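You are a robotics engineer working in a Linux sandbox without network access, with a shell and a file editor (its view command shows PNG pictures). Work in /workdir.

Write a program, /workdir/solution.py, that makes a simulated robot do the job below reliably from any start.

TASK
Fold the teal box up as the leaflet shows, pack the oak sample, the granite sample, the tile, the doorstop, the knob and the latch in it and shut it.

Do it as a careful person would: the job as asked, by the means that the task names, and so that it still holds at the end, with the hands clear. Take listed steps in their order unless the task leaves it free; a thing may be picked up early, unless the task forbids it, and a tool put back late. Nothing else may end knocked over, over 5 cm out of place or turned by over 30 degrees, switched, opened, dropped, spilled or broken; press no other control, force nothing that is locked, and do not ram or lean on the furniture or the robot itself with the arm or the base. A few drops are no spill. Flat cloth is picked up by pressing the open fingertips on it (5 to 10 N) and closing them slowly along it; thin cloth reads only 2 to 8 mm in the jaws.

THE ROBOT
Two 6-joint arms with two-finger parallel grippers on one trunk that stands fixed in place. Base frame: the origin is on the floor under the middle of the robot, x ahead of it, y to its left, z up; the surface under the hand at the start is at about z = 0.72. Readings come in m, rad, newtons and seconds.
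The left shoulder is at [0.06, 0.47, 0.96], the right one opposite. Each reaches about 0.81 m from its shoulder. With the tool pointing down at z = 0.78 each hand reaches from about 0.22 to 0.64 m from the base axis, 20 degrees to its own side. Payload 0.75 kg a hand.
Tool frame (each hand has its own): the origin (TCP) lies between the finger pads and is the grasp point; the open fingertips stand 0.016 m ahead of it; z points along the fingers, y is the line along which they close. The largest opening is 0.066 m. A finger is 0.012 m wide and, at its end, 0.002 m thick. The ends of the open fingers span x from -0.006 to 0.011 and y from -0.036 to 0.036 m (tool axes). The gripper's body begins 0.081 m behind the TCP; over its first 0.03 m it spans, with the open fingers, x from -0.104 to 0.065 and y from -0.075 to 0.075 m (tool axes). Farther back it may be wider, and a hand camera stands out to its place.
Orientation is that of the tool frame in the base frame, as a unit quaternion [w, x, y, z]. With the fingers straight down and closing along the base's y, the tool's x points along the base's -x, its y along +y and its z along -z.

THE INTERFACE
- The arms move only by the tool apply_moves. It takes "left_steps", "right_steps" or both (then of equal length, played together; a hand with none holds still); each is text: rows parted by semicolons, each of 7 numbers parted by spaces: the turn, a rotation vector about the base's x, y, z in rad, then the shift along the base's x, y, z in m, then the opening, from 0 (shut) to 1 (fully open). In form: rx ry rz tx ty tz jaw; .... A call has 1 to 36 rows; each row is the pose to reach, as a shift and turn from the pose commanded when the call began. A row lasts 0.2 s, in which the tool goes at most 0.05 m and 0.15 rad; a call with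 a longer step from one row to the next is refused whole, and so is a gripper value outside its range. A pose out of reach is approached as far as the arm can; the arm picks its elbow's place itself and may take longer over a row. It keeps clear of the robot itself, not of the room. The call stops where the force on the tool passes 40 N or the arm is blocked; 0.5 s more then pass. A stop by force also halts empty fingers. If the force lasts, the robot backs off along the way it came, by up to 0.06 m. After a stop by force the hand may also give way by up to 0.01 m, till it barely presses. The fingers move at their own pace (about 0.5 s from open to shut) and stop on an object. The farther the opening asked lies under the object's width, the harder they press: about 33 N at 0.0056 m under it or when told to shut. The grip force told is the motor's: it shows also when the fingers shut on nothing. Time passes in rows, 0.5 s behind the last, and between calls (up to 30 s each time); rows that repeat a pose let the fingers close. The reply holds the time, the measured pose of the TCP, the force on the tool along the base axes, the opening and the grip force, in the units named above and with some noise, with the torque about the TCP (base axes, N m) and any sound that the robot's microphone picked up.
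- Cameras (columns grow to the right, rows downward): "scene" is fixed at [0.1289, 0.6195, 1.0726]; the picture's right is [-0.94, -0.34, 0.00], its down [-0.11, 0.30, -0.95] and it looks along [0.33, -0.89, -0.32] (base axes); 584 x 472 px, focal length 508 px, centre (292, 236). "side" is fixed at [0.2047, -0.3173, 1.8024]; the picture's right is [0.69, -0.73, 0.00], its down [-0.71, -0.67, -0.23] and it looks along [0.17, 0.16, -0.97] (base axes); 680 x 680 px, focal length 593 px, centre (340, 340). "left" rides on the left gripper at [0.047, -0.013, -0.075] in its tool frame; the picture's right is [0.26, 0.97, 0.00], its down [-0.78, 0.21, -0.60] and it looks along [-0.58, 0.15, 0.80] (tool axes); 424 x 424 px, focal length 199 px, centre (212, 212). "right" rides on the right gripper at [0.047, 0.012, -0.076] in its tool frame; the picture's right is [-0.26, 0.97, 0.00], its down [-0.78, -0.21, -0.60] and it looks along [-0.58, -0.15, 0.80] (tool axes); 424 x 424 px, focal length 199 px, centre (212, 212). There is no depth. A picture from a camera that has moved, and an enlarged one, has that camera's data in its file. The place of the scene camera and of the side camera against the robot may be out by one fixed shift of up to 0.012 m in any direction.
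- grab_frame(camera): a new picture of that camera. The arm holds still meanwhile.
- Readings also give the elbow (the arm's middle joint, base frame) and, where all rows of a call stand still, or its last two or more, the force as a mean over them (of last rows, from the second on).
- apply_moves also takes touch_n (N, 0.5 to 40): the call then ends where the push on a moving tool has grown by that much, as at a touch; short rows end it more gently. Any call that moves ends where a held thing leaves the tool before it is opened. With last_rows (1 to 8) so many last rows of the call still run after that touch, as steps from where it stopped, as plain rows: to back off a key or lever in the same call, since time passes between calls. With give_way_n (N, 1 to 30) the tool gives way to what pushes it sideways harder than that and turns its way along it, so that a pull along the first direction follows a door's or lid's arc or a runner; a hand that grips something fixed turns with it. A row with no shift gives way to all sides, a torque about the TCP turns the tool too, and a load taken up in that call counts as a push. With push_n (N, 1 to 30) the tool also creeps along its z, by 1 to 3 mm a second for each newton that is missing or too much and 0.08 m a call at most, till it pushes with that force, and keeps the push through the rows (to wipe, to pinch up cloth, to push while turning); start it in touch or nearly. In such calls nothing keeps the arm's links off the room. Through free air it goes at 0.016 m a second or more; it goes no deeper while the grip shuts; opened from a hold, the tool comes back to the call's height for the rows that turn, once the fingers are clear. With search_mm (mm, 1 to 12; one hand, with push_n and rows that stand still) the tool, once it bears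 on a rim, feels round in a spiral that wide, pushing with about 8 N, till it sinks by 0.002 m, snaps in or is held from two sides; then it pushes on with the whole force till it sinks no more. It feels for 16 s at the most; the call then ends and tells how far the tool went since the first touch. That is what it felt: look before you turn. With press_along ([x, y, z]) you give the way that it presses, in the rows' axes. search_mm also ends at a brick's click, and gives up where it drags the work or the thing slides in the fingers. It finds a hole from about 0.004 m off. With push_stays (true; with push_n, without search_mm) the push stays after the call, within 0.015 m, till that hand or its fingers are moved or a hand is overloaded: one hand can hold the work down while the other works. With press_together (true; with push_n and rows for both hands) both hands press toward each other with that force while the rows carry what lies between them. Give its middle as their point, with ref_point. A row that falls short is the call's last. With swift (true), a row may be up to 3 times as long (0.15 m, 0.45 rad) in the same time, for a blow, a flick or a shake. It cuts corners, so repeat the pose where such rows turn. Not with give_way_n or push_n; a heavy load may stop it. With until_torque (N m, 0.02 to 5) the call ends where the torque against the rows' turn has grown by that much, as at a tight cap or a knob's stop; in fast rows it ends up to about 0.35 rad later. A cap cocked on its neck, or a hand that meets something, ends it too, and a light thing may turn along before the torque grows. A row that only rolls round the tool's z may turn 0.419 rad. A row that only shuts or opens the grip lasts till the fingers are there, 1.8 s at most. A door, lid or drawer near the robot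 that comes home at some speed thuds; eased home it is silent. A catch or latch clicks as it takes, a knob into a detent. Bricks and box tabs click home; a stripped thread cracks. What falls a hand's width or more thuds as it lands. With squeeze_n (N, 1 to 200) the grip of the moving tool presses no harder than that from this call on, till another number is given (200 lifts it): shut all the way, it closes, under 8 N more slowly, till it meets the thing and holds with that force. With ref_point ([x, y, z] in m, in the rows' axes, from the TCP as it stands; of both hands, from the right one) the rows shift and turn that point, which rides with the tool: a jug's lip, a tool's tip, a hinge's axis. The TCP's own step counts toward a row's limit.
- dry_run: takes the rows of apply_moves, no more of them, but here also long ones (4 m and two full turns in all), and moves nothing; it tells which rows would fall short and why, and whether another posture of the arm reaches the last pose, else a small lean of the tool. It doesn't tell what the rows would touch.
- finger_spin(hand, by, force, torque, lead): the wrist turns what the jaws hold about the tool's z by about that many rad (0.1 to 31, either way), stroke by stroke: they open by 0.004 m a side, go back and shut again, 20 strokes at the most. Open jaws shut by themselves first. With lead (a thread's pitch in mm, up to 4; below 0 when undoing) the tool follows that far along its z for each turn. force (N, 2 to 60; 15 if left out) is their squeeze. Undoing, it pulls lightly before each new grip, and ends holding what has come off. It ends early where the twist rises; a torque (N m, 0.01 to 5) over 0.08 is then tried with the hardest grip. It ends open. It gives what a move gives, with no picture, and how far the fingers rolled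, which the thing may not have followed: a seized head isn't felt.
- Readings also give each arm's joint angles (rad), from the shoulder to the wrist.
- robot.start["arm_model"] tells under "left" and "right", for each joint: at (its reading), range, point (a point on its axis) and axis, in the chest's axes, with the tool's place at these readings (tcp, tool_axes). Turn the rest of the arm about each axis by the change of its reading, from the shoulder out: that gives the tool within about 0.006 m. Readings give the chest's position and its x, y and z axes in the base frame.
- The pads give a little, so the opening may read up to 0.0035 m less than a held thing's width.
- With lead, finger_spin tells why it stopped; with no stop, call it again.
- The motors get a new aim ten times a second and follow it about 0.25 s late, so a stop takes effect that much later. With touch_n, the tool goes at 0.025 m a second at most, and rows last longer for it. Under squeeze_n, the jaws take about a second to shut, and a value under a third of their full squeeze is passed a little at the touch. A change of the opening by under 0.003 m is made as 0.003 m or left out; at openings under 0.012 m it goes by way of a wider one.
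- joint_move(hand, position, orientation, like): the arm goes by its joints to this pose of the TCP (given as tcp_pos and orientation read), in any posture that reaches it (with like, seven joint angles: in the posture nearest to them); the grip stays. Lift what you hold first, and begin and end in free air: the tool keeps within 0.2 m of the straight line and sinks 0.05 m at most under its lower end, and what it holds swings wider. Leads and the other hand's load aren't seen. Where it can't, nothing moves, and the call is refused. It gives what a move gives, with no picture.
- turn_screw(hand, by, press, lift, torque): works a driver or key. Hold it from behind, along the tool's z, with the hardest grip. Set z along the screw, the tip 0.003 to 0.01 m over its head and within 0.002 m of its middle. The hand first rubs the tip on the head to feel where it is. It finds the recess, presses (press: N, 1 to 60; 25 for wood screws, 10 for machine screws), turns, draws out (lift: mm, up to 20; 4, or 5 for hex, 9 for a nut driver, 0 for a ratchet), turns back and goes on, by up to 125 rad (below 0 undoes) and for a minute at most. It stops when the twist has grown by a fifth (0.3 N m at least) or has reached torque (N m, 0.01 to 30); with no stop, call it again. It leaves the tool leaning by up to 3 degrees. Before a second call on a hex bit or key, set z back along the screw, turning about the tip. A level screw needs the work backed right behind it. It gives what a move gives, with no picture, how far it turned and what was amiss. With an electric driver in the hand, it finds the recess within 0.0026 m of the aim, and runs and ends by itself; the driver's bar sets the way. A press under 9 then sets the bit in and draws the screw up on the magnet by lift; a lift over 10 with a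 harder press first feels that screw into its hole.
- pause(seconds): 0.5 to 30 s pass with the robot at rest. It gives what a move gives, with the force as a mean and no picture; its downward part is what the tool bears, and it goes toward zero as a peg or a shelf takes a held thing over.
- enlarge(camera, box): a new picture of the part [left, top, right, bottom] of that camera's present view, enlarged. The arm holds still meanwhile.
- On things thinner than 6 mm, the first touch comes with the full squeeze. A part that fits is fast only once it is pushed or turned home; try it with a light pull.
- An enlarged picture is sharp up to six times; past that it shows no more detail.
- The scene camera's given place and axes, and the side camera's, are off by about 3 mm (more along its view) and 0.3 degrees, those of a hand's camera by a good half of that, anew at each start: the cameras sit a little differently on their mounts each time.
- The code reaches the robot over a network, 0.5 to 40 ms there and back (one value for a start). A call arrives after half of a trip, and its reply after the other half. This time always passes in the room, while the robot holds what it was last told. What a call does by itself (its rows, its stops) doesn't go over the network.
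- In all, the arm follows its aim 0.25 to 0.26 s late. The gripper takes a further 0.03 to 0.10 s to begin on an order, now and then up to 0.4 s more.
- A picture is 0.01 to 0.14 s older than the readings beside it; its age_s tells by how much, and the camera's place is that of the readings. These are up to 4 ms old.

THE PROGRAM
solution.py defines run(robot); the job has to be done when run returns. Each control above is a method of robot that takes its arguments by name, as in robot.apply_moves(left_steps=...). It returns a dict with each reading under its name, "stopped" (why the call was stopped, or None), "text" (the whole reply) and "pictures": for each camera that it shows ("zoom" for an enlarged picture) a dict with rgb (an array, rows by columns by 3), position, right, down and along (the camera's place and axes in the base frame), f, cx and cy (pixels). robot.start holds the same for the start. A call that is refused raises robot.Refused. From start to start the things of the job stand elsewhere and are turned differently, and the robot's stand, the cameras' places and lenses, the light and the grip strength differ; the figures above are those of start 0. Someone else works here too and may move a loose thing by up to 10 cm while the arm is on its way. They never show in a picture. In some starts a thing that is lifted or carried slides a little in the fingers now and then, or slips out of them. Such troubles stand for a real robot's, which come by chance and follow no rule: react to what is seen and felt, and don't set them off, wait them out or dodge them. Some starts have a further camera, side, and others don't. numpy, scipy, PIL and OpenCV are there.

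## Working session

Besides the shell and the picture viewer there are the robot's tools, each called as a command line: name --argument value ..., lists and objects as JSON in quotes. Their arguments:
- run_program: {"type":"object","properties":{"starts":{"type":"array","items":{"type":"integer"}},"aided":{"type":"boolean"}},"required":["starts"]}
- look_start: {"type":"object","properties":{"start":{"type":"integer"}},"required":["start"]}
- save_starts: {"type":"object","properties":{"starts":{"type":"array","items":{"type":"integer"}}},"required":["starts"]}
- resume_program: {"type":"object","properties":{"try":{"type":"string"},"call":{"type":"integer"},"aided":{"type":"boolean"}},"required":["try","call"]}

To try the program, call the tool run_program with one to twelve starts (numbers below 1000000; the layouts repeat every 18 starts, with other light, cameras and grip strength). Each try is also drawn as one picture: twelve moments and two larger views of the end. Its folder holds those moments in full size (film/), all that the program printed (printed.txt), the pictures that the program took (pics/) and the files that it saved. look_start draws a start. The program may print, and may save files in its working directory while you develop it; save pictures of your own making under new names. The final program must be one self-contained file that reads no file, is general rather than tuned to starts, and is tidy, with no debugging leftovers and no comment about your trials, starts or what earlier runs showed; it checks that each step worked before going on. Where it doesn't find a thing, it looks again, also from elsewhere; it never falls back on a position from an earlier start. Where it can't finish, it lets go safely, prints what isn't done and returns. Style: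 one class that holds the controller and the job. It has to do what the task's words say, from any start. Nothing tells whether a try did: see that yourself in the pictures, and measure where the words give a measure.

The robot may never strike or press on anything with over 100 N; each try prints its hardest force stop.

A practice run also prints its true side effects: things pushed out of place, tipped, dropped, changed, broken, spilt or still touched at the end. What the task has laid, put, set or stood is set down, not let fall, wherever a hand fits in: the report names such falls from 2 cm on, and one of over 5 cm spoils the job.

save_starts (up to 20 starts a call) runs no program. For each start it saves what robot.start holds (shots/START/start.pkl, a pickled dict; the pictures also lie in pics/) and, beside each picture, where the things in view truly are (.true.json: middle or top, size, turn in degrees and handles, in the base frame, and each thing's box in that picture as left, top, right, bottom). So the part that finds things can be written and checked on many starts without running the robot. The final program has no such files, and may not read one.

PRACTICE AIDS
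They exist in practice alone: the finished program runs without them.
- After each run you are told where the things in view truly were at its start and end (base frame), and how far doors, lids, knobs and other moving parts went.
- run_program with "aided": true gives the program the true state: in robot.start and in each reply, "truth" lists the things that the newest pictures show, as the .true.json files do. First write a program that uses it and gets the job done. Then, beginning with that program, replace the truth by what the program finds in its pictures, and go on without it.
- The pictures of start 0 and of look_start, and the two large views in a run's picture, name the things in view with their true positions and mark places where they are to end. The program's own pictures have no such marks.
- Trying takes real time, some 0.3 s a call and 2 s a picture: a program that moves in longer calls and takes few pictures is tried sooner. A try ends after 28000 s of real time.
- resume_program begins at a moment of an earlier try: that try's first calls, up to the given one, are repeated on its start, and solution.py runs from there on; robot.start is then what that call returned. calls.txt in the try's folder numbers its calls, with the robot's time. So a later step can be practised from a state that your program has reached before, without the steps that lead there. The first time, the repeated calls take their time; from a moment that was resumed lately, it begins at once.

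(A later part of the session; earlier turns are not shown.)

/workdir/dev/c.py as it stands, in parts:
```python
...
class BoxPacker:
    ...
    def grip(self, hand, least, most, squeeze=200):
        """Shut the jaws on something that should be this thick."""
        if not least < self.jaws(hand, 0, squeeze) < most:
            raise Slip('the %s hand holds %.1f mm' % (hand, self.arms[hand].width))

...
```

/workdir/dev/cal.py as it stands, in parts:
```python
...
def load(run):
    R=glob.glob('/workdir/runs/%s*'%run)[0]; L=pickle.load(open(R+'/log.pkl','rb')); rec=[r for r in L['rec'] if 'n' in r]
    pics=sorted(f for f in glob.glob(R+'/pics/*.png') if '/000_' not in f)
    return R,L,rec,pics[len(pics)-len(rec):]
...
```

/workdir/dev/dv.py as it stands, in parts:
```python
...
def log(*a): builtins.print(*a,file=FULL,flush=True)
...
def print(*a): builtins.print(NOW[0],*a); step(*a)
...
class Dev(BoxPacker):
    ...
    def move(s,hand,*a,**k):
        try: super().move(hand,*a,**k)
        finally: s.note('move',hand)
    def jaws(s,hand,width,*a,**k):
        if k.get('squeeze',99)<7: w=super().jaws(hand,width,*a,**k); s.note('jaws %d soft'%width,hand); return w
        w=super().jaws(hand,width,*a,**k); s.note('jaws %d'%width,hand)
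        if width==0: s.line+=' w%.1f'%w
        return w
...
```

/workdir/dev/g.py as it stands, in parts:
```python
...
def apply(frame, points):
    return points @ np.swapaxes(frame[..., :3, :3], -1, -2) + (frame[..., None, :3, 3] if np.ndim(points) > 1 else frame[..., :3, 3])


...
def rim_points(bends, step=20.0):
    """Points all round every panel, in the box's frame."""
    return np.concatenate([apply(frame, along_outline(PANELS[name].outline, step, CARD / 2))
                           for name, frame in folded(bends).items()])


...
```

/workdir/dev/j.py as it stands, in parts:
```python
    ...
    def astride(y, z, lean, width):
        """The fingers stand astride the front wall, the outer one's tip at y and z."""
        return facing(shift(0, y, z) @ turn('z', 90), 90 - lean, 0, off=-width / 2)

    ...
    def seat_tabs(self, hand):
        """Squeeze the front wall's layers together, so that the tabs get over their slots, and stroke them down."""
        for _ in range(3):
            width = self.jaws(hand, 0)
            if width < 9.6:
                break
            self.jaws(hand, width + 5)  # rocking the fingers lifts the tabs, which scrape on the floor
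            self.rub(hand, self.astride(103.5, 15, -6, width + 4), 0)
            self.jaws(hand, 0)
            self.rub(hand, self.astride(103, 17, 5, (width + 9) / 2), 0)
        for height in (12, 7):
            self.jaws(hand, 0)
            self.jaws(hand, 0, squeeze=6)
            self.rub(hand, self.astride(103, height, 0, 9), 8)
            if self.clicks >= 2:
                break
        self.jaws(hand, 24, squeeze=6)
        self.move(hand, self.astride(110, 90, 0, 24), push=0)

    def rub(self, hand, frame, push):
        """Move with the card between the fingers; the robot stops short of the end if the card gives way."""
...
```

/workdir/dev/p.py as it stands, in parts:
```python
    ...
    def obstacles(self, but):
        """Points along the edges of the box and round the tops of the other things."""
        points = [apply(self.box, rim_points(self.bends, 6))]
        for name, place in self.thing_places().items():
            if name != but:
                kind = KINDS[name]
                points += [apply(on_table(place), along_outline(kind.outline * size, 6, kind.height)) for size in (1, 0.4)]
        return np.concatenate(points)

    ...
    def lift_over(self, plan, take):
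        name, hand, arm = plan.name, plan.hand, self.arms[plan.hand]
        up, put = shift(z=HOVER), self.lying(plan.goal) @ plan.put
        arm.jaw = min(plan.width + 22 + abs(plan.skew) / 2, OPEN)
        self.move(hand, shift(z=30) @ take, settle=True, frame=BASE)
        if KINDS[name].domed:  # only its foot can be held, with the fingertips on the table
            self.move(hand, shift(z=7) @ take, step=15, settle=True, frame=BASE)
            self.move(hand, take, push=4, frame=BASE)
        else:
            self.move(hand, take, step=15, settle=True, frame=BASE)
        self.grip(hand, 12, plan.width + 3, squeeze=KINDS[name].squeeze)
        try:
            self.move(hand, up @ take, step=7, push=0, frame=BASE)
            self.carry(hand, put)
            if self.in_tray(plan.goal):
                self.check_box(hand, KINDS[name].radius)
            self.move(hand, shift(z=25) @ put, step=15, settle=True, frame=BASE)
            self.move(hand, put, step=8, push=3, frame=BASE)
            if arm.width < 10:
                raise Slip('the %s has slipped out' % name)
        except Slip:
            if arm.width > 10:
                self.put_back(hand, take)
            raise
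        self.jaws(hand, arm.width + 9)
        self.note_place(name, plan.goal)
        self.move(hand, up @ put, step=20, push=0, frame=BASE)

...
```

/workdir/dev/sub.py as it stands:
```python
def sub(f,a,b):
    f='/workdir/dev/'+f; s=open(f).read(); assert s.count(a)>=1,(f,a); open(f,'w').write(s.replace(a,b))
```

```bash
cd /workdir/dev; python3 - <<'E'
from sub import sub
sub('p.py', """        points = [apply(self.box, rim_points(self.bends, 6))]
""", """        rim = rim_points(self.bends, 6)
        walls = rim[(rim[:, 2] > 20) & (rim[:, 2] < 60)]
        points = [apply(self.box, np.r_[rim, walls * (1, 1, 0.65), walls * (1, 1, 0.3)])]
""")
sub('p.py', "self.grip(hand, 12, plan.width + 3,", "self.grip(hand, 12, plan.width + 8,")
sub('j.py', """        self.jaws(hand, 24, squeeze=6)
        self.move(hand, self.astride(110, 90, 0, 24), push=0)
""", """        self.rub(hand, self.astride(103, 12, 0, 9), 0)
        self.jaws(hand, 24, squeeze=6)
        self.move(hand, self.astride(110, 90, 0, 24))
""")
E
cat dv.py; grep -n "" ../runs/079_start88/steps.txt | tail -32 | cut -c1-200; cat v.py
```

```text
import pickle,base64,zlib,time,traceback,builtins
np.set_printoptions(precision=1, suppress=True, linewidth=200)
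TN={'front wall':'front','wall top':'rim','inner wall':'inner','back wall':'back','lid':'lid','lid flap':'tuck'}
for a_,m_ in(('left','+'),('right','-')): TN.update({a_+' side':'side'+m_,a_+' front ear':'front ear'+m_,a_+' back ear':'back ear'+m_,a_+' lid wing':'wing'+m_})
def short(n): return n.replace('front e','fe').replace('back e','be').replace('ar','').replace('side','s').replace('wing','w')
def S(a,k=0): return ' '.join(('%.'+str(k)+'f')%x for x in np.ravel(a)).replace('-0 ','0 ')
FULL=open('full.txt','w')
def log(*a): builtins.print(*a,file=FULL,flush=True)
STEPS=open('steps.txt','w')
def step(*a): builtins.print(*a,file=STEPS,flush=True); log(*a)
def print(*a): builtins.print(NOW[0],*a); step(*a)
NOW=[0]
class Counting:
    def __init__(s,r,n): s.r=r; s.n=n; s.start=r.start; s.Refused=r.Refused
    def __getattr__(s,k):
        def f(**kw):
            out=getattr(s.r,k)(**kw); s.n+=1; return out
        return f
class Dev(BoxPacker):
    tb=None; rec=[]; stop_at=None; line=''
    def read(s,r):
        super().read(r)
        if s.tb is None: s.tb={}; s.shown={}; s.tbox=None; s.tt={}
        for t in r.get('truth',[]) or []:
            t['t']=r.get('t')
            if 'now' in t: s.tb[TN[t['name'][9:]]]=t['now']
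            elif t['name']=='teal box': s.tbox=t
            elif t['name'] in KINDS: s.tt[t['name']]=t
        for l in r.get('text','').split('\n'):
            if l.startswith('heard'): log('   !',l[:100]); s.line+=' <'+l[7:30]+'>'
        if r.get('stopped'): log('   STOP',r['stopped'])
        if 'out of reach' in r.get('text',''): log('   REACH',[l[:200] for l in r['text'].split('\n') if 'reach' in l],{h:S(a.q,2)+' want '+S(a.want,2) for h,a in s.arms.items()})
        s.t=r.get('t',0); s.F={h:r.get(h+'_force',(0,0,0)) for h in HANDS}
        return r
    def tplace(s): t=s.tbox; return vec(t['centre'][0]*1e3,t['centre'][1]*1e3,t['yaw']%360-180) if t else s.place
    def tthing(s,n): t=s.tt[n]; return vec(t['centre'][0]*1e3,t['centre'][1]*1e3,t.get('yaw',0))
    def changed(s):
        ch={short(n):v for n,v in s.tb.items() if abs(v-s.shown.get(n,0))>1.5}; s.shown.update({n:v for n,v in s.tb.items() if short(n) in ch})
        out=' '.join('%s %.0f'%x for x in ch.items())
        for n in s.packed:
            if n in s.tt and s.tt[n].get('t')==s.tbox.get('t'):
                p=apply(inverse(on_table(s.tplace())),vec(*s.tthing(n)[:2],0))[:2]
                if np.linalg.norm(p-s.shown.get(n,0))>3: s.shown[n]=p; out+=' %s(%s)'%(n[:4],S(p))
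        return out
    def wrong(s,k=4): return ' '.join('%s %.0f/%.0f'%(short(n),s.bends[n],v) for n,v in s.tb.items() if abs(v-s.bends[n])>k)
    def note(s,text,hand):
        a=s.arms[hand]; B=inverse(s.box); e=(B@s.hand(hand)-B@s.aim(hand))[:3,3]; d=B[:3,:3]@np.r_[(s.tplace()-s.place)[:2],0]
        log(f"    {s.robot.n} {hand[0]} {text} w{a.width:.1f} e[{S(e)}] F[{S(B[:3,:3]@s.F[hand])}] box[{S([d[0],d[1],s.tplace()[2]-s.place[2],s.tbox['tilt'] if s.tbox else 0])}]",s.changed())
    def move(s,hand,*a,**k):
        try: super().move(hand,*a,**k)
        finally: s.note('move',hand)
    def jaws(s,hand,width,*a,**k):
        if k.get('squeeze',99)<7: w=super().jaws(hand,width,*a,**k); s.note('jaws %d soft'%width,hand); return w
        w=super().jaws(hand,width,*a,**k); s.note('jaws %d'%width,hand)
        if width==0: s.line+=' w%.1f'%w
        return w
    def wait(s,t): super().wait(t); s.note('wait','right')
    def view(s,hand,part=None):
        v=super().view(hand,part); s.rec.append(dict(n=s.robot.n,hand=hand,q=v.q,zoom=part is not None,state=s.state(),tb=dict(s.tb),tplace=s.tplace(),tt={n:s.tthing(n) for n in s.tt},by=traceback.extract_stack()[-2].name)); return v
    def glance(s,hand):
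        p=s.place.copy()
        try: super().glance(hand)
        finally: log('   %d glance by[%s] err[%s]'%(s.robot.n,S(s.place-p,1),S(s.place-s.tplace(),1)),s.wrong(2.5))
    def spot(s,hand,name):
        p=s.things[name].copy(); r=super().spot(hand,name)
        e=r-s.tthing(name) if name in s.tt else r*0; e[2]=(e[2]+90)%180-90
        log('   %d spot %s by[%s] err[%s]'%(s.robot.n,name,S(r-p,1),S(e,1))); s.line+=' %s:%s[%s]'%(name[:4],hand[0],S(e[:2 if KINDS[name].round else 3])); return r
    def survey(s,expected=None):
        p=s.place.copy(); MATCH.clear(); s.rec.append(dict(survey=expected,state=s.state()))
        try: super().survey(expected)
        finally:
            e=s.place-s.tplace(); log('   %d survey at[%s] by[%s] err[%s] agree[%s]'%(s.robot.n,S(s.place),S(s.place-p),S(e,1),S(MATCH,2)),s.wrong(2.5))
            if np.abs(e).max()>3 or s.wrong(7) or len(MATCH)>2: s.line+=' (%d err[%s] %s a[%s])'%(s.robot.n,S(e),s.wrong(7),S(MATCH,2))
    def place_from(s,hand):
        p=super().place_from(hand); log('   place_from',S(p-s.place,1),S(p-s.tplace(),1)); return p
    def slide(s,p):
        super().slide(p); s.line+=' >[%s]'%S(s.place)
    def look_for_things(s,*a):
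        try: return super().look_for_things(*a)
        finally:
            out=[]
            for n,p in s.thing_places().items():
                e=p-s.tthing(n) if n in s.tt else p*0; e[2]=(e[2]+90)%180-90; out.append('%s[%s]'%(n[:4],S(e[:2 if KINDS[n].round else 3])))
            s.line+=' things '+' '.join(out)
    def get_ready(s):
        if STATE:
            s.__dict__.update(pickle.loads(zlib.decompress(base64.b64decode(STATE)))); s.robot.n=s.calls; s.rec=[]
            if 'FRESH' in STOP:
                s.tb=None; s.read(s.robot.start)
                for h in HANDS: s.lose_track(h); s.arms[h].jaw=s.arms[h].width
                s.survey({n:s.bends[n] for n in WINGS+('tuck','back','lid')}); print('fresh',s.place,s.wrong(0))
            return
        super().get_ready()
        step(s.robot.n,'ready [%s] err[%s] leaflet[%s]'%(S(s.place),S(s.place-s.tplace(),1),S(s.leaflet[:2,3])),s.line)
    def perform(s,action,args,bends):
        s.calls=NOW[0]=s.robot.n; s.line=''; before=dict(s.tb or s.bends); est=dict(s.bends)
        keep={k:v for k,v in s.__dict__.items() if k not in('robot','rec')}
        open('state_%d.txt'%s.calls,'wb').write(base64.b64encode(zlib.compress(pickle.dumps(keep))))
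        name=action.__name__+' '+','.join(map(short,args))
        if s.stop_at and action.__name__ in s.stop_at: raise SystemExit
        log('==',s.calls,name)
        try: super().perform(action,args,bends)
        finally:
            now=s.tb or s.bends
            step(s.calls,name+s.line,'|',' '.join('%s %.0f'%(short(n),v) for n,v in now.items() if abs(v-before.get(n,0))>3))
MATCH=[]; match0=match
def match(*a):
    r=match0(*a); MATCH.append(r.agreement); return r
def run(robot):
    b=Dev(Counting(robot,0)); b.stop_at=STOP
    try: b.work()
    except SystemExit: pass
    finally:
        pickle.dump(dict(rec=b.rec,fingers={h:getattr(a,'fingers',None) for h,a in b.arms.items()}),open('log.pkl','wb'))
        print('END calls',b.robot.n,'t %.0f cpu %.0f'%(b.t,time.process_time()),{n[:4]:S(apply(inverse(on_table(b.tplace())),vec(*b.tthing(n)[:2],b.tt[n]['centre'][2]*1e3))) for n in b.tt if n in b.packed},' '.join('%s %.0f'%(short(n),b.tb.get(n,0)) for n in('front','back','lid','tuck','wing+','wing-')))
1:42 ready [394 -306 6] err[-1.5 -0.5 -0.6] leaflet[638 -269]  things knob[0 -3] latc[2 -5 -1] door[0 -1] tile[1 -3 0] oak [2 -3 2] gran[4 -7 -0]
2:42 tip_ear fe+ w56.5 | fe+ 17
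3:63 raise_side fe+ w42.4 >[390 -280 -16] | fe+ 13 s+ 23
4:81 stand_side s+ w9.2 | fe+ -2 s+ 83
5:100 tip_ear fe- w1.8 >[490 -360 -8] w59.2 | fe- 22
6:137 raise_side fe- w42.4 >[510 -600 24] | s- 28
7:155 stand_side s- w12.0 | fe- 2 s- 82
8:171 turn_ears fe-,be- w1.8 >[420 -240 8] w1.9 w1.8 | fe- 90 be- 89
9:225 turn_ears fe+,be+ w1.8 >[400 -280 0] w1.8 w1.9 | fe+ 88 be+ 90
10:281 start_front  w1.9 | front 26
11:297 raise_front  w1.8 >[390 -320 8] w5.6 w3.2 | front 42
12:332 curl_rim  w2.4 | front 36 rim 53
13:349 roll_in  w1.8 >[300 -120 0] (369 err[-2 0 0]  a[0.85 0.85 0.85 0.85 0.82 0.99 0.99]) w8.3 w8.3 <click, click> | front 90 rim 80 inner 99 s- 89 s+ 89
14:400 start_back  w8.4 | back 16
15:416 pack  knob:r[-2 -0] w31.0 | 
16:436 pack  oak :l[2 -3 1] w41.1 | lid -4
17:457 pack  latc:l[-2 -4 -1] w19.3 | 
18:476 pack  w2.1 >[340 -20 0] door:l[0 -2] w42.6 | 
19:518 pack  tile:l[-1 -5 1] w41.3 | 
20:540 pack  gran:l[9 -7 -1] w41.5 | 
21:565 bend_wing w+ w4.3 | back 16 w+ 89 tuck -6
22:583 bend_wing w- w2.5 >[340 -60 16] w3.9 | w- 90
23:616 bend_tuck  w1.8 | tuck 74
24:632 swing_lid  w2.7 >[350 -80 24] things knob[2 -1] tile[-1 -2 1] latc[1 0 1] door[1 -2] gran[1 -2 -0] oak [1 0 2] (672 err[-1 -2 -0] w- 102/89 w+ 80/89 tuck 52/87 a[0.97 0.97]) | back 88 lid 93 tu
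25:The box is folded, packed and shut.
26:END calls 674 t 1338 cpu 88 {'oak ': '49 44 12', 'gran': '-38 -30 12', 'tile': '-30 49 12', 'door': '53 -63 14', 'knob': '55 -16 14', 'latc': '6 -13 13'} front 90 back 88 lid 93 tuck 87 w+ 89 w- 89


# ---------------------------------------------------------------- seeing the box
NAMES = list(PANELS)
MAP_CORNER, MAP_SCALE = vec(-150, -390), 2


def make_maps():
    """A picture of each panel in the flat blank."""
    maps = np.zeros((len(PANELS), 600 * MAP_SCALE, 300 * MAP_SCALE), np.uint8)
    for picture, panel in zip(maps, PANELS.values()):
        cv2.fillPoly(picture, [np.round((panel.outline - MAP_CORNER) * MAP_SCALE).astype(np.int32)], 1)
    return maps > 0


MAPS = make_maps()


def on_panel(index, points):
    cells = np.clip((points - MAP_CORNER) * MAP_SCALE + 0.5, 0, vec(*MAPS.shape[:0:-1]) - 1).astype(int)
    return MAPS[index, cells[..., 1], cells[..., 0]]


def make_edges(step=5.0):
    """Points round every panel: their panel, the way out of it, and whether the card is cut there or creased."""
    rows = []
    for index, (name, panel) in enumerate(PANELS.items()):
        joined = [i for i, other in enumerate(NAMES) if other == panel.parent or PANELS[other].parent == name]
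        for a, b in zip(panel.outline, np.roll(panel.outline, -1, 0)):
            length = np.linalg.norm(b - a)
            out, count = vec(b[1] - a[1], a[0] - b[0]) / length, round(length / step)
            for share in (np.arange(count) + 0.5) / max(count, 1):
                point = a + share * (b - a)
                rows.append((index, (*point, CARD / 2), (*out, 0), not on_panel(joined, point + 1.2 * out).any()))
    return SimpleNamespace(**dict(zip(('panel', 'point', 'out', 'cut'), map(np.array, zip(*rows)))))


def carries(name, other):
    return other is not None and (name == other or carries(name, PANELS[other].parent))


EDGES = make_edges()
CARRIES = np.array([[carries(name, other) for name in NAMES] for other in NAMES])


def make_view(picture, hand, q):
    """A hand camera's picture, with where it shows teal card (1), wood (-1) or something else (0)."""
    image = cv2.GaussianBlur(picture['rgb'].astype(np.float32), (0, 0), 0.6)
    red, green, blue = cv2.split(image)
    teal = (green - red) / (green + red + 20)
    wood = ((red - blue) / (red + blue + 20) > 0.13) & (red > 55)
    camera = np.eye(4)
    camera[:3] = np.c_[picture['right'], picture['down'], picture['along'], np.multiply(picture['position'], 1000)]
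    return SimpleNamespace(hand=hand, q=q, image=image, teal=teal, tint=green - red,
                           shows=((teal > 0.11) & (green > 35)).astype(np.float32) - wood,
                           mount=inverse(forward(hand, q)) @ camera, camera=camera,
                           f=picture['f'], centre=vec(picture['cx'], picture['cy']) - 0.5)


def set_camera(view, errors):
    """Place a view's camera by its arm's errors: six joint offsets, then the mount's shift and turn."""
    view.camera = forward(view.hand, view.q + errors[:6]) @ view.mount @ shift(*errors[6:9]) @ spin(errors[9:])


def project(view, points):
    local = apply(inverse(view.camera), points)
    return view.centre + view.f * local[..., :2] / np.maximum(local[..., 2:], 1)


def sight(view, pixels):
    """Directions in which pixels look."""
    return np.insert((pixels - view.centre) / view.f, 2, 1, axis=-1) @ view.camera[:3, :3].T


def on_level(view, pixels, height=0.0):
    """Where pixels look at a level this high over the table."""
    rays = sight(view, pixels)
    return view.camera[:3, 3] + rays * (TABLE + height - view.camera[2, 3]) / np.minimum(rays[..., 2:], -1e-3)


def pick(image, pixels):
    """Values of an image at rows of pixels; zero outside it."""
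    pixels = np.clip(pixels, -9, 9999).astype(np.float32)
    return cv2.remap(image, pixels[..., 0], pixels[..., 1], cv2.INTER_LINEAR)


def panel_frames(place, bends):
    return on_table(place) @ np.array(list(folded(bends).values()))


def pierce(frames, eye, rays):
    """For each panel, how many ray lengths from the eye it is met."""
    start, rays = apply(inverse(frames), eye)[:, None], rays @ frames[:, :3, :3]
    reach = (CARD / 2 - start[..., 2]) / (rays[..., 2] + 1e-9)
    met = on_panel(np.arange(len(frames))[:, None], start[..., :2] + reach[..., None] * rays[..., :2])
    return np.where(met & (reach > 0), reach, np.inf)


def teal_edges(view, frames, inside=True):
    """Where teal should end in a view: at the box's outline and, with `inside`, at the cut edges before it."""
    eye, turns = view.camera[:3, 3], frames[EDGES.panel, :3, :3]
    points = np.einsum('nij,nj->ni', turns, EDGES.point) + frames[EDGES.panel, :3, 3]
    out, up = np.einsum('nij,nj->ni', turns, EDGES.out), turns[..., 2]
    toward = (eye - points) / np.linalg.norm(eye - points, axis=1, keepdims=True)
    facing_us = (up * toward).sum(1)
    points = points + CARD / 2 * np.sign(facing_us)[:, None] * up
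    pixels = project(view, points)
    along = project(view, points + np.cross(up, out)) - pixels
    scale = np.linalg.norm(along, axis=1) + 1e-9
    normals = along[:, ::-1] * (1, -1) / scale[:, None]
    normals *= np.sign(((project(view, points + out) - pixels) * normals).sum(1))[:, None]
    hiding = pierce(frames, eye, points - eye)
    hiding[EDGES.panel, np.arange(len(points))] = np.inf
    seen = (hiding.min(0) > 0.98) & (np.abs(facing_us) > 0.08) \
        & np.all((pixels > 3) & (pixels < vec(*view.teal.shape[::-1]) - 4), axis=1)
    outline = np.isinf(pierce(frames, eye, sight(view, pixels + (2 + 2 * scale[:, None]) * normals)).min(0))
    lined = EDGES.cut & (CARD * scale * (out * toward).sum(1) > 0.6)
    keep = seen & (outline | inside & lined)
    return SimpleNamespace(panel=EDGES.panel[keep], points=points[keep], pixels=pixels[keep], normals=normals[keep],
                           outline=outline[keep], scale=scale[keep])


def edge_offsets(view, edges, reach):
    """How many pixels outward from each expected edge the teal does end, and where that could be told."""
    steps = np.arange(-reach - 2.5, reach + 2.6, 0.5)
    lines = edges.pixels[:, None] + steps[:, None] * edges.normals[:, None]
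    tint, teal, shows = (pick(image, lines) for image in (view.tint, view.teal, view.shows))
    fall = (teal[:, 2:-8] - teal[:, 7:-3]) * (shows[:, 2:-8] > 0.5)
    fall *= np.where(edges.outline[:, None], shows[:, 10:] < -0.5, np.abs(shows[:, 10:]) + (reach < 9) > 0.5)
    best = (np.minimum(fall, 0.3) * (1 + 0.2 * fall) * np.exp(-0.5 * (steps[5:-5] / reach) ** 2)).argmax(1)
    rows = np.arange(len(best))
    weights = np.maximum(-np.diff(tint[rows[:, None], best[:, None] + np.arange(11)]), 0) ** 2 + 1e-9
    return steps[best] + (weights * np.arange(0.25, 5, 0.5)).sum(1) / weights.sum(1), fall[rows, best] > 0.08


def screws(axes, points):
    return np.c_[axes, np.cross(points, axes)]


def joint_screws(hand, q):
    return screws(joint_rates(hand, q)[:, 3:], chain(hand, q)[:6, :3, 3])


def slopes(view, points, normals):
    """How fast the pictures of points move along these normals under a screw motion."""
    x, y, z = apply(inverse(view.camera), points).T
    rates = np.c_[normals, -(normals[:, 0] * x + normals[:, 1] * y) / z] * (view.f / z)[:, None] @ view.camera[:3, :3].T
    return np.c_[np.cross(points, rates), rates]


# What is fitted: the box's place, its bends, and the errors of both arms.
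PLACE, BENDS = slice(0, 3), slice(3, 3 + len(NAMES))
ERRORS = {hand: slice(BENDS.stop + 12 * i, BENDS.stop + 12 * i + 12) for i, hand in enumerate(HANDS)}


def state_frames(state):
    return panel_frames(state[PLACE], dict(zip(NAMES, state[BENDS])))


def fit(views, start, prior, spread, reaches):
    """Fit the state to the teal edges in the views; also gives how many edge points agree with it."""
    state = start.copy()
    for reach in reaches:
        frames = state_frames(state)
        hinges = frames @ np.array([panel.hinge for panel in PANELS.values()])
        moves = np.r_[np.eye(6)[3:5], np.radians(screws(np.r_[[(0, 0, 1)], -hinges[:, :3, 1]],
                                                        np.r_[frames[:1, :3, 3], hinges[:, :3, 3]]))]
        rows, offsets = [np.zeros((0, len(state)))], [np.zeros(0)]
        for view in views:
            errors = ERRORS[view.hand]
            set_camera(view, state[errors])
            edges = teal_edges(view, frames, inside=reach < 9)
            if len(edges.points) == 0:
                continue
            offset, told = edge_offsets(view, edges, reach)
            rates, axes = slopes(view, edges.points, edges.normals), view.camera[:3, :3].T
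            row = np.zeros((len(offset), len(state)))
            row[:, :BENDS.stop] = rates @ moves.T
            row[:, BENDS] *= CARRIES[edges.panel]
            row[:, errors] = -rates @ np.r_[joint_screws(view.hand, view.q + state[errors][:6]),
                                            np.c_[np.zeros((3, 3)), axes], screws(axes, view.camera[:3, 3])].T
            rows.append(row[told])
            offsets.append(offset[told])
        rows, offsets = np.concatenate(rows) * spread, np.concatenate(offsets)
        drift, step = (state - prior) / spread, np.zeros(len(state))
        for _ in range(5):
            weights = 1 / (1 + ((offsets - rows @ step) / (0.3 * reach)) ** 2) / (1 + 0.3 * reach) ** 2
            step = np.linalg.solve(rows.T * weights @ rows + np.eye(len(state)), rows.T @ (weights * offsets) - drift)
        state += step * spread
    for view in views:
        set_camera(view, state[ERRORS[view.hand]])
    return state, offsets - rows @ step
```

```bash
cd /workdir/dev; ./fl 079_start88 "476 pack" "565 bend" 150 | tail -52; cat w.py | sed -n 1,149p
```

```text
== 476 pack 
481 glance by[0.0 0.9 0.3] err[-3.0 -0.3 0.7] 
484 r move w25.6 e[-1 -2 1] F[5 5 -3] box[3 0 -1 0] 
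485 r jaws 0 w2.1 e[-2 -3 1] F[6 5 0] box[-3 -2 0 4] back 12
486 r move w1.9 e[-2 0 2] F[-7 -5 9] box[1 0 0 6] back 10
487 r move w1.9 e[2 -3 2] F[-8 -9 5] box[49 94 0 5] back 11
488 r move w1.8 e[3 -3 2] F[0 -3 10] box[4 -2 0 6] 
489 r jaws 22 w21.7 e[0 3 0] F[2 1 2] box[4 -2 0 0] 
490 r move w21.7 e[0 -1 4] F[0 0 -2] box[4 -2 0 0] 
495 survey at[343 -23 0] by[3 -3 0] err[-0.8 -0.7 0.3] agree[1.00 1.00] 
501 spot doorstop by[0.1 -1.1 0.0] err[0.4 -2.4 -19.0]
503 l move w66.0 e[-1 0 0] F[-3 3 1] box[1 1 0 0] 
506 l move w66.0 e[1 1 0] F[-3 4 2] box[1 1 0 0] 
507 l move w65.8 e[0 2 1] F[-3 6 15] box[1 1 0 0] 
508 l jaws 0 w42.6 e[2 0 1] F[-3 5 12] box[1 1 0 0] 
509 l move w42.6 e[1 1 -1] F[0 0 -5] box[1 1 0 0] 
515 l move w42.6 e[-1 1 -1] F[-6 8 0] box[1 1 0 0] 
516 l move w42.6 e[1 -1 2] F[-6 9 7] box[1 1 0 0] 
517 l jaws 51 w51.6 e[0 -2 2] F[2 -4 -0] box[1 1 0 0] 
518 l move w51.6 e[2 -2 5] F[5 -9 -2] box[1 1 1 0]  door(54 -63)
476 pack  w2.1 >[340 -20 0] door:l[0 -2] w42.6 | 
== 518 pack 
522 spot tile by[-2.3 -1.5 0.3] err[-1.3 -4.9 0.6]
526 l move w65.5 e[3 -1 3] F[-9 6 1] box[1 1 1 0] 
529 l move w65.5 e[-2 1 1] F[2 -1 -3] box[1 1 1 0] 
530 l jaws 0 w41.3 e[-1 1 2] F[1 0 1] box[1 1 1 0] 
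531 l move w41.3 e[-2 -1 -2] F[2 -2 -4] box[1 1 1 0] 
537 l move w41.3 e[0 0 -0] F[2 -5 -4] box[-13 -12 8 0] 
538 l move w41.3 e[1 -6 5] F[-1 0 9] box[-13 -12 8 0] 
539 l jaws 50 w50.3 e[1 -7 5] F[-1 0 0] box[-13 -12 8 0] 
540 l move w50.3 e[-3 -2 2] F[0 0 -3] box[-15 -10 7 0]  tile(-29 52)
518 pack  tile:l[-1 -5 1] w41.3 | 
== 540 pack 
544 spot granite sample by[4.6 -0.7 -0.4] err[8.7 -7.4 -0.6]
547 l move w66.0 e[0 -3 0] F[7 -6 -4] box[-15 -10 7 0] 
550 l move w66.0 e[0 0 1] F[-1 0 5] box[-15 -10 7 0] 
551 l jaws 0 w41.5 e[-1 1 -1] F[-1 1 7] box[-15 -10 7 0] 
552 l move w41.4 e[0 3 -2] F[3 -2 -4] box[-15 -10 7 0] 
557 l move w41.4 e[1 0 2] F[4 -7 -6] box[-15 -10 7 0] 
558 l move w41.4 e[-1 1 2] F[-4 7 9] box[-15 -10 7 0]  latc(3 -10)
559 l jaws 50 w50.4 e[0 1 2] F[0 -2 -0] box[-15 -10 7 0]  latc(7 -11)
560 l move w50.4 e[0 2 0] F[0 -1 -3] box[-15 -10 7 0]  gran(-38 -29)
565 survey at[327 -33 7] by[-16 -11 7] err[-0.7 -0.4 0.1] agree[0.99 0.99] back 15/13
540 pack  gran:l[9 -7 -1] w41.5 | 
== 565 bend_wing w+


TABLE_GRID = grid_of(range(-450, 451, 15), range(-750, 451, 15), [0])


def search_place(views, bends, around, ranges, steps):
    """The place, on a grid round a guess, at which the box covers the most teal and the least wood."""
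    places = around + grid_of(*(np.arange(-r, r + 1, s) for r, s in zip(ranges, steps)))
    scores = -np.linalg.norm((places - around) / ranges, axis=1)
    for view in views:
        eye = apply(inverse(on_table(around)), view.camera[:3, 3])
        reach = pierce(np.array(list(folded(bends).values())), eye, TABLE_GRID - eye).min(0)
        met = np.isfinite(reach)
        points = eye + reach[met, None] * (TABLE_GRID[met] - eye)
        merit = cv2.GaussianBlur(view.shows, (0, 0), 2)
        for part in np.array_split(np.arange(len(places)), len(places) // 500 + 1):
            scores[part] += pick(merit, project(view, apply(on_table(places[part]), points))).sum(1)
    return places[scores.argmax()]


def spreads(place, bends, arms):
    """Expected errors of a state; `arms` gives those of the joints and of the cameras' mounts."""
    return np.maximum(np.r_[place, np.broadcast_to(bends, len(NAMES)), arms, arms], 1e-6)


UNKNOWN_ARM = np.r_[[0.02] * 6, 2.0, 2.0, 3.5, [0.003] * 3]
KNOWN_ARM = np.r_[[0.0015] * 3, [0.003] * 3, [0.0] * 6]
# Fingertips' x, sideways distance and height, and how the hand leans ahead and inward.
CALIBRATION_SPOTS = ((340, 220, 330, 0, 0), (440, 100, 220, -0.5, 0.5), (300, 30, 200, 0.6, 0), (450, 330, 200, 0, -0.6),
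                     (290, 380, 200, 0.6, 0.3), (400, 150, 130, 0, 0.7), (330, 0, 150, -0.3, -0.6), (470, 200, 260, -0.8, 0))
FINGER_CORNERS = np.array([(6.5, -33.0, 0.0), (6.5, 33.0, 0.0)])


def usual_grey(views):
    """What stays dark in all of a hand's pictures is its own fingers."""
    return np.percentile([view.image.sum(2) for view in views], 70, axis=0).astype(np.float32)


def finger_mask(grey):
    dark = cv2.morphologyEx((grey < 0.5 * np.median(grey[:100])).astype(np.uint8), cv2.MORPH_OPEN, np.ones((3, 3)))
    dark[:130] = 0
    return cv2.dilate(dark, np.ones((3, 3))) > 0


def mount_shift(view, grey):
    """How far a hand camera sits from where it is said to, told by the corners of the open fingertips."""
    corners = apply(inverse(view.mount), FINGER_CORNERS)
    rows, offsets = [], []
    window = grid_of(np.arange(-18, 18, 0.25), np.arange(-18, 18, 0.25))
    for corner, inward in zip(corners, (1, -1)):
        pixels = view.centre + view.f * corner[:2] / corner[2] + window
        levels = pick(grey, pixels[None])[0]
        dark = levels < np.percentile(levels, [3, 70]).mean()
        found = pixels[dark][(pixels[dark] @ vec(inward * 0.7 - 0.25 * np.sign(view.mount[1, 3]), -1)).argmax()]
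        across = np.c_[np.eye(2), -(found - view.centre) / view.f]
        rows.append(across)
        offsets.append(across @ corner)
    found, misfit = np.linalg.lstsq(np.concatenate(rows), np.concatenate(offsets))[:2]
    return found, np.sqrt(misfit[0])


def agreement(views, frames, slack=3):
    """Of the outline's points that can be judged, the share with teal inside and wood outside; and their number."""
    sides = [np.zeros((0, 2))]
    for view in views:
        edges = teal_edges(view, frames, inside=False)
        if len(edges.points):
            reaches = np.maximum(2 * edges.scale, slack)[:, None] * (-1, 1)
            sides.append(pick(view.shows, edges.pixels[:, None] + reaches[..., None] * edges.normals[:, None]))
    sides = np.concatenate(sides)
    judged = sides[np.all(np.abs(sides) > 0.6, axis=1)]
    return ((judged[:, 0] > judged[:, 1] + 1).sum() + 1) / (len(judged) + 1), len(judged)


def merit(views, frames):
    """How well panels at these frames explain the views, by the teal that they cover and by their edges."""
    total = 0.0
    for view in views:
        total += PROBE_STEP ** 2 * view.probed @ np.isfinite(pierce(frames, view.camera[:3, 3], view.probes).min(0))
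        edges = teal_edges(view, frames)
        if len(edges.points):
            lines = edges.pixels[:, None] + np.arange(-2, 5)[:, None] * edges.normals[:, None]
            teal, shows = pick(view.teal, lines), pick(view.shows, lines)
            fall = np.clip((teal[:, :2].max(1) - teal[:, 2:5].min(1)) / 0.14, 0, 1) * (teal[:, 0] > 0.1)
            total += 30 * (edges.scale * (np.abs(shows[:, 6]) > 0.6)) @ (fall - 0.4)
    return total


PROBE_STEP = 4


def probe(view, place):
    """Choose the pixels by which `merit` judges a view."""
    pixels = grid_of(*(range(2, size, PROBE_STEP) for size in view.teal.shape[::-1]))
    shows = pick(view.shows, pixels[None])[0]
    x, y, _ = apply(inverse(on_table(place)), on_level(view, pixels)).T
    keep = (np.abs(shows) > 0.5) & (np.abs(x) < 300) & (y > -620) & (y < 330)
    view.probes, view.probed = sight(view, pixels[keep]), shows[keep]


def scan(views, state, name, toll):
    """Set one bend to the angle that explains the views best, if that gains more merit than the toll."""
    index = BENDS.start + NAMES.index(name)
    angles = np.r_[state[index], np.arange(0, 105, 4.0)]
    trials = np.tile(state, (len(angles), 1))
    trials[:, index] = angles
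    scores = [merit(views, state_frames(trial)) for trial in trials] - 0.5 * np.abs(angles - state[index])
    scores[0] += toll
    return trials[scores.argmax()]


def match(views, guess, loose, ranges, suspects=()):
    """Find the box near a guessed state, whose loose bends may be quite wrong; suspects change on strong evidence."""
    for view in views:
        set_camera(view, guess[ERRORS[view.hand]])
    state, bends = guess.copy(), np.array([20.0 if name in loose else 1.5 for name in NAMES])
    spread = spreads((30, 30, 10), bends * (np.arange(len(NAMES)) > 0), KNOWN_ARM)
    spread[ERRORS[views[0].hand]] /= 3
    state[PLACE] = search_place(views, dict(zip(NAMES, guess[BENDS])), guess[PLACE], ranges, np.divide(ranges, 6))
    prior = state.copy()
    state = fit(views, state, prior, spread, (14, 10, 6, 4))[0]
    for view in views:
        probe(view, state[PLACE])
    fitted = state
    for name in NAMES:
        if name in loose or name in suspects:
            state = scan(views, state, name, 0 if name in loose else 300)
    spread[state != fitted] = 20
    prior[BENDS] = np.where(spread > 5, state, prior)[BENDS]
    state = fit(views, state, prior, spread, (5, 3, 2, 2))[0]
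    return SimpleNamespace(state=state, merit=merit(views, state_frames(state)),
                           agreement=agreement(views, state_frames(state))[0])


def make_out(views, earlier, expected):
    """The box's state after a step that should have given these bends, but may have failed or pushed it away."""
    guess = earlier.copy()
    guess[BENDS] = [expected.get(name, bend) for name, bend in zip(NAMES, earlier[BENDS])]
    found, unbent = (match(views, start, expected, (42, 42, 12)) for start in (guess, earlier))
    if unbent.merit > found.merit + 130:
        found = unbent
    for start in (guess, earlier):
        if found.agreement < 0.85:
            found = max(found, match(views, start, expected, (150, 150, 42)), key=lambda result: result.merit)
    if found.agreement < 0.92:
        other = match(views, np.r_[found.state[:BENDS.stop], guess[BENDS.stop:]], expected, (24, 24, 6), NAMES[1:])
        if other.agreement > found.agreement + 0.05:
            found = other
    return found
```

```bash
cd /workdir/dev; cat show.py; sed -n 531,538p ../runs/079_start88/calls.txt | cut -c1-220; ls ../runs/079_start88/pics | tail -22 | tr '\n' ' '; python3 - <<'E'
import pickle
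d=pickle.load(open('../runs/079_start88/log.pkl','rb'))
for r in d['rec']:
    if 'n' in r and 500<r['n']<566: print(r['n'],r['hand'],r['by'],r['tplace'].round(1),r['state'][:3].round(1))
E
```

```text
"""show.py run call [call..]: the views with the state that was believed just after"""
exec(open('/workdir/dev/o.py').read())
R=glob.glob('/workdir/runs/%s*'%sys.argv[1])[0]; L=pickle.load(open(R+'/log.pkl','rb')); rec=[r for r in L['rec'] if 'n' in r]
pics=sorted(f for f in glob.glob(R+'/pics/*.png') if '/000_' not in f)
def getview(n):
    i=[r['n'] for r in rec].index(n); r=rec[i]; v=make_view(loadpic(pics[i+len(pics)-len(rec)]),r['hand'],r['q']); set_camera(v,r['state'][ERRORS[r['hand']]]); return v,r
def true_state(r):
    s=r['state'].copy(); s[PLACE]=r['tplace']; s[BENDS]=[r['tb'].get(n,0) for n in NAMES]; return s
if __name__=='__main__' and len(sys.argv)>2:
    ims=[]
    for a in sys.argv[2:]:
        v,r=getview(int(a.rstrip('t'))); s=true_state(r) if a[-1]=='t' else r['state']
        ims.append(draw(v,s,1.4*424/v.image.shape[0],a+' %s %.2f %d'%(r['by'],*agreement([v],state_frames(s)))))
    grid(ims,3,'/tmp/a.png')
531 1005.4 s apply_moves
532 1013.1 s apply_moves
533 1014.7 s apply_moves
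534 1014.7 s grab_frame
535 1016.1 s apply_moves
536 1016.8 s apply_moves
537 1017.5 s apply_moves
538 1018.9 s apply_moves
686_right.json 686_right.png 687_zoom.json 687_zoom.png 690_right.json 690_right.png 700_right.json 700_right.png 701_zoom.json 701_zoom.png 704_right.json 704_right.png 706_right.json 706_right.png 710_zoom.json 710_zoom.png 713_zoom.json 713_zoom.png 727_right.json 727_right.png 728_zoom.json 728_zoom.png 501 left spot [344. -22.   0.] [ 3.432e+02 -2.270e+01  3.000e-01]
511 left check_box [344. -22.   0.] [ 3.432e+02 -2.270e+01  3.000e-01]
522 left spot [344. -22.   1.] [ 3.432e+02 -2.270e+01  3.000e-01]
534 left check_box [330. -35.   8.] [ 3.432e+02 -2.270e+01  3.000e-01]
544 left spot [328. -33.   7.] [ 3.432e+02 -2.270e+01  3.000e-01]
554 left check_box [328. -33.   7.] [ 3.432e+02 -2.270e+01  3.000e-01]
564 right survey [328. -33.   7.] [ 3.432e+02 -2.270e+01  3.000e-01]
565 left close_up [328. -33.   7.] [ 3.432e+02 -2.270e+01  3.000e-01]
```

```bash
cd /workdir/dev; python3 show.py 079_start88 511 522 534 534t 554 554t
```

```text
(no output)
```

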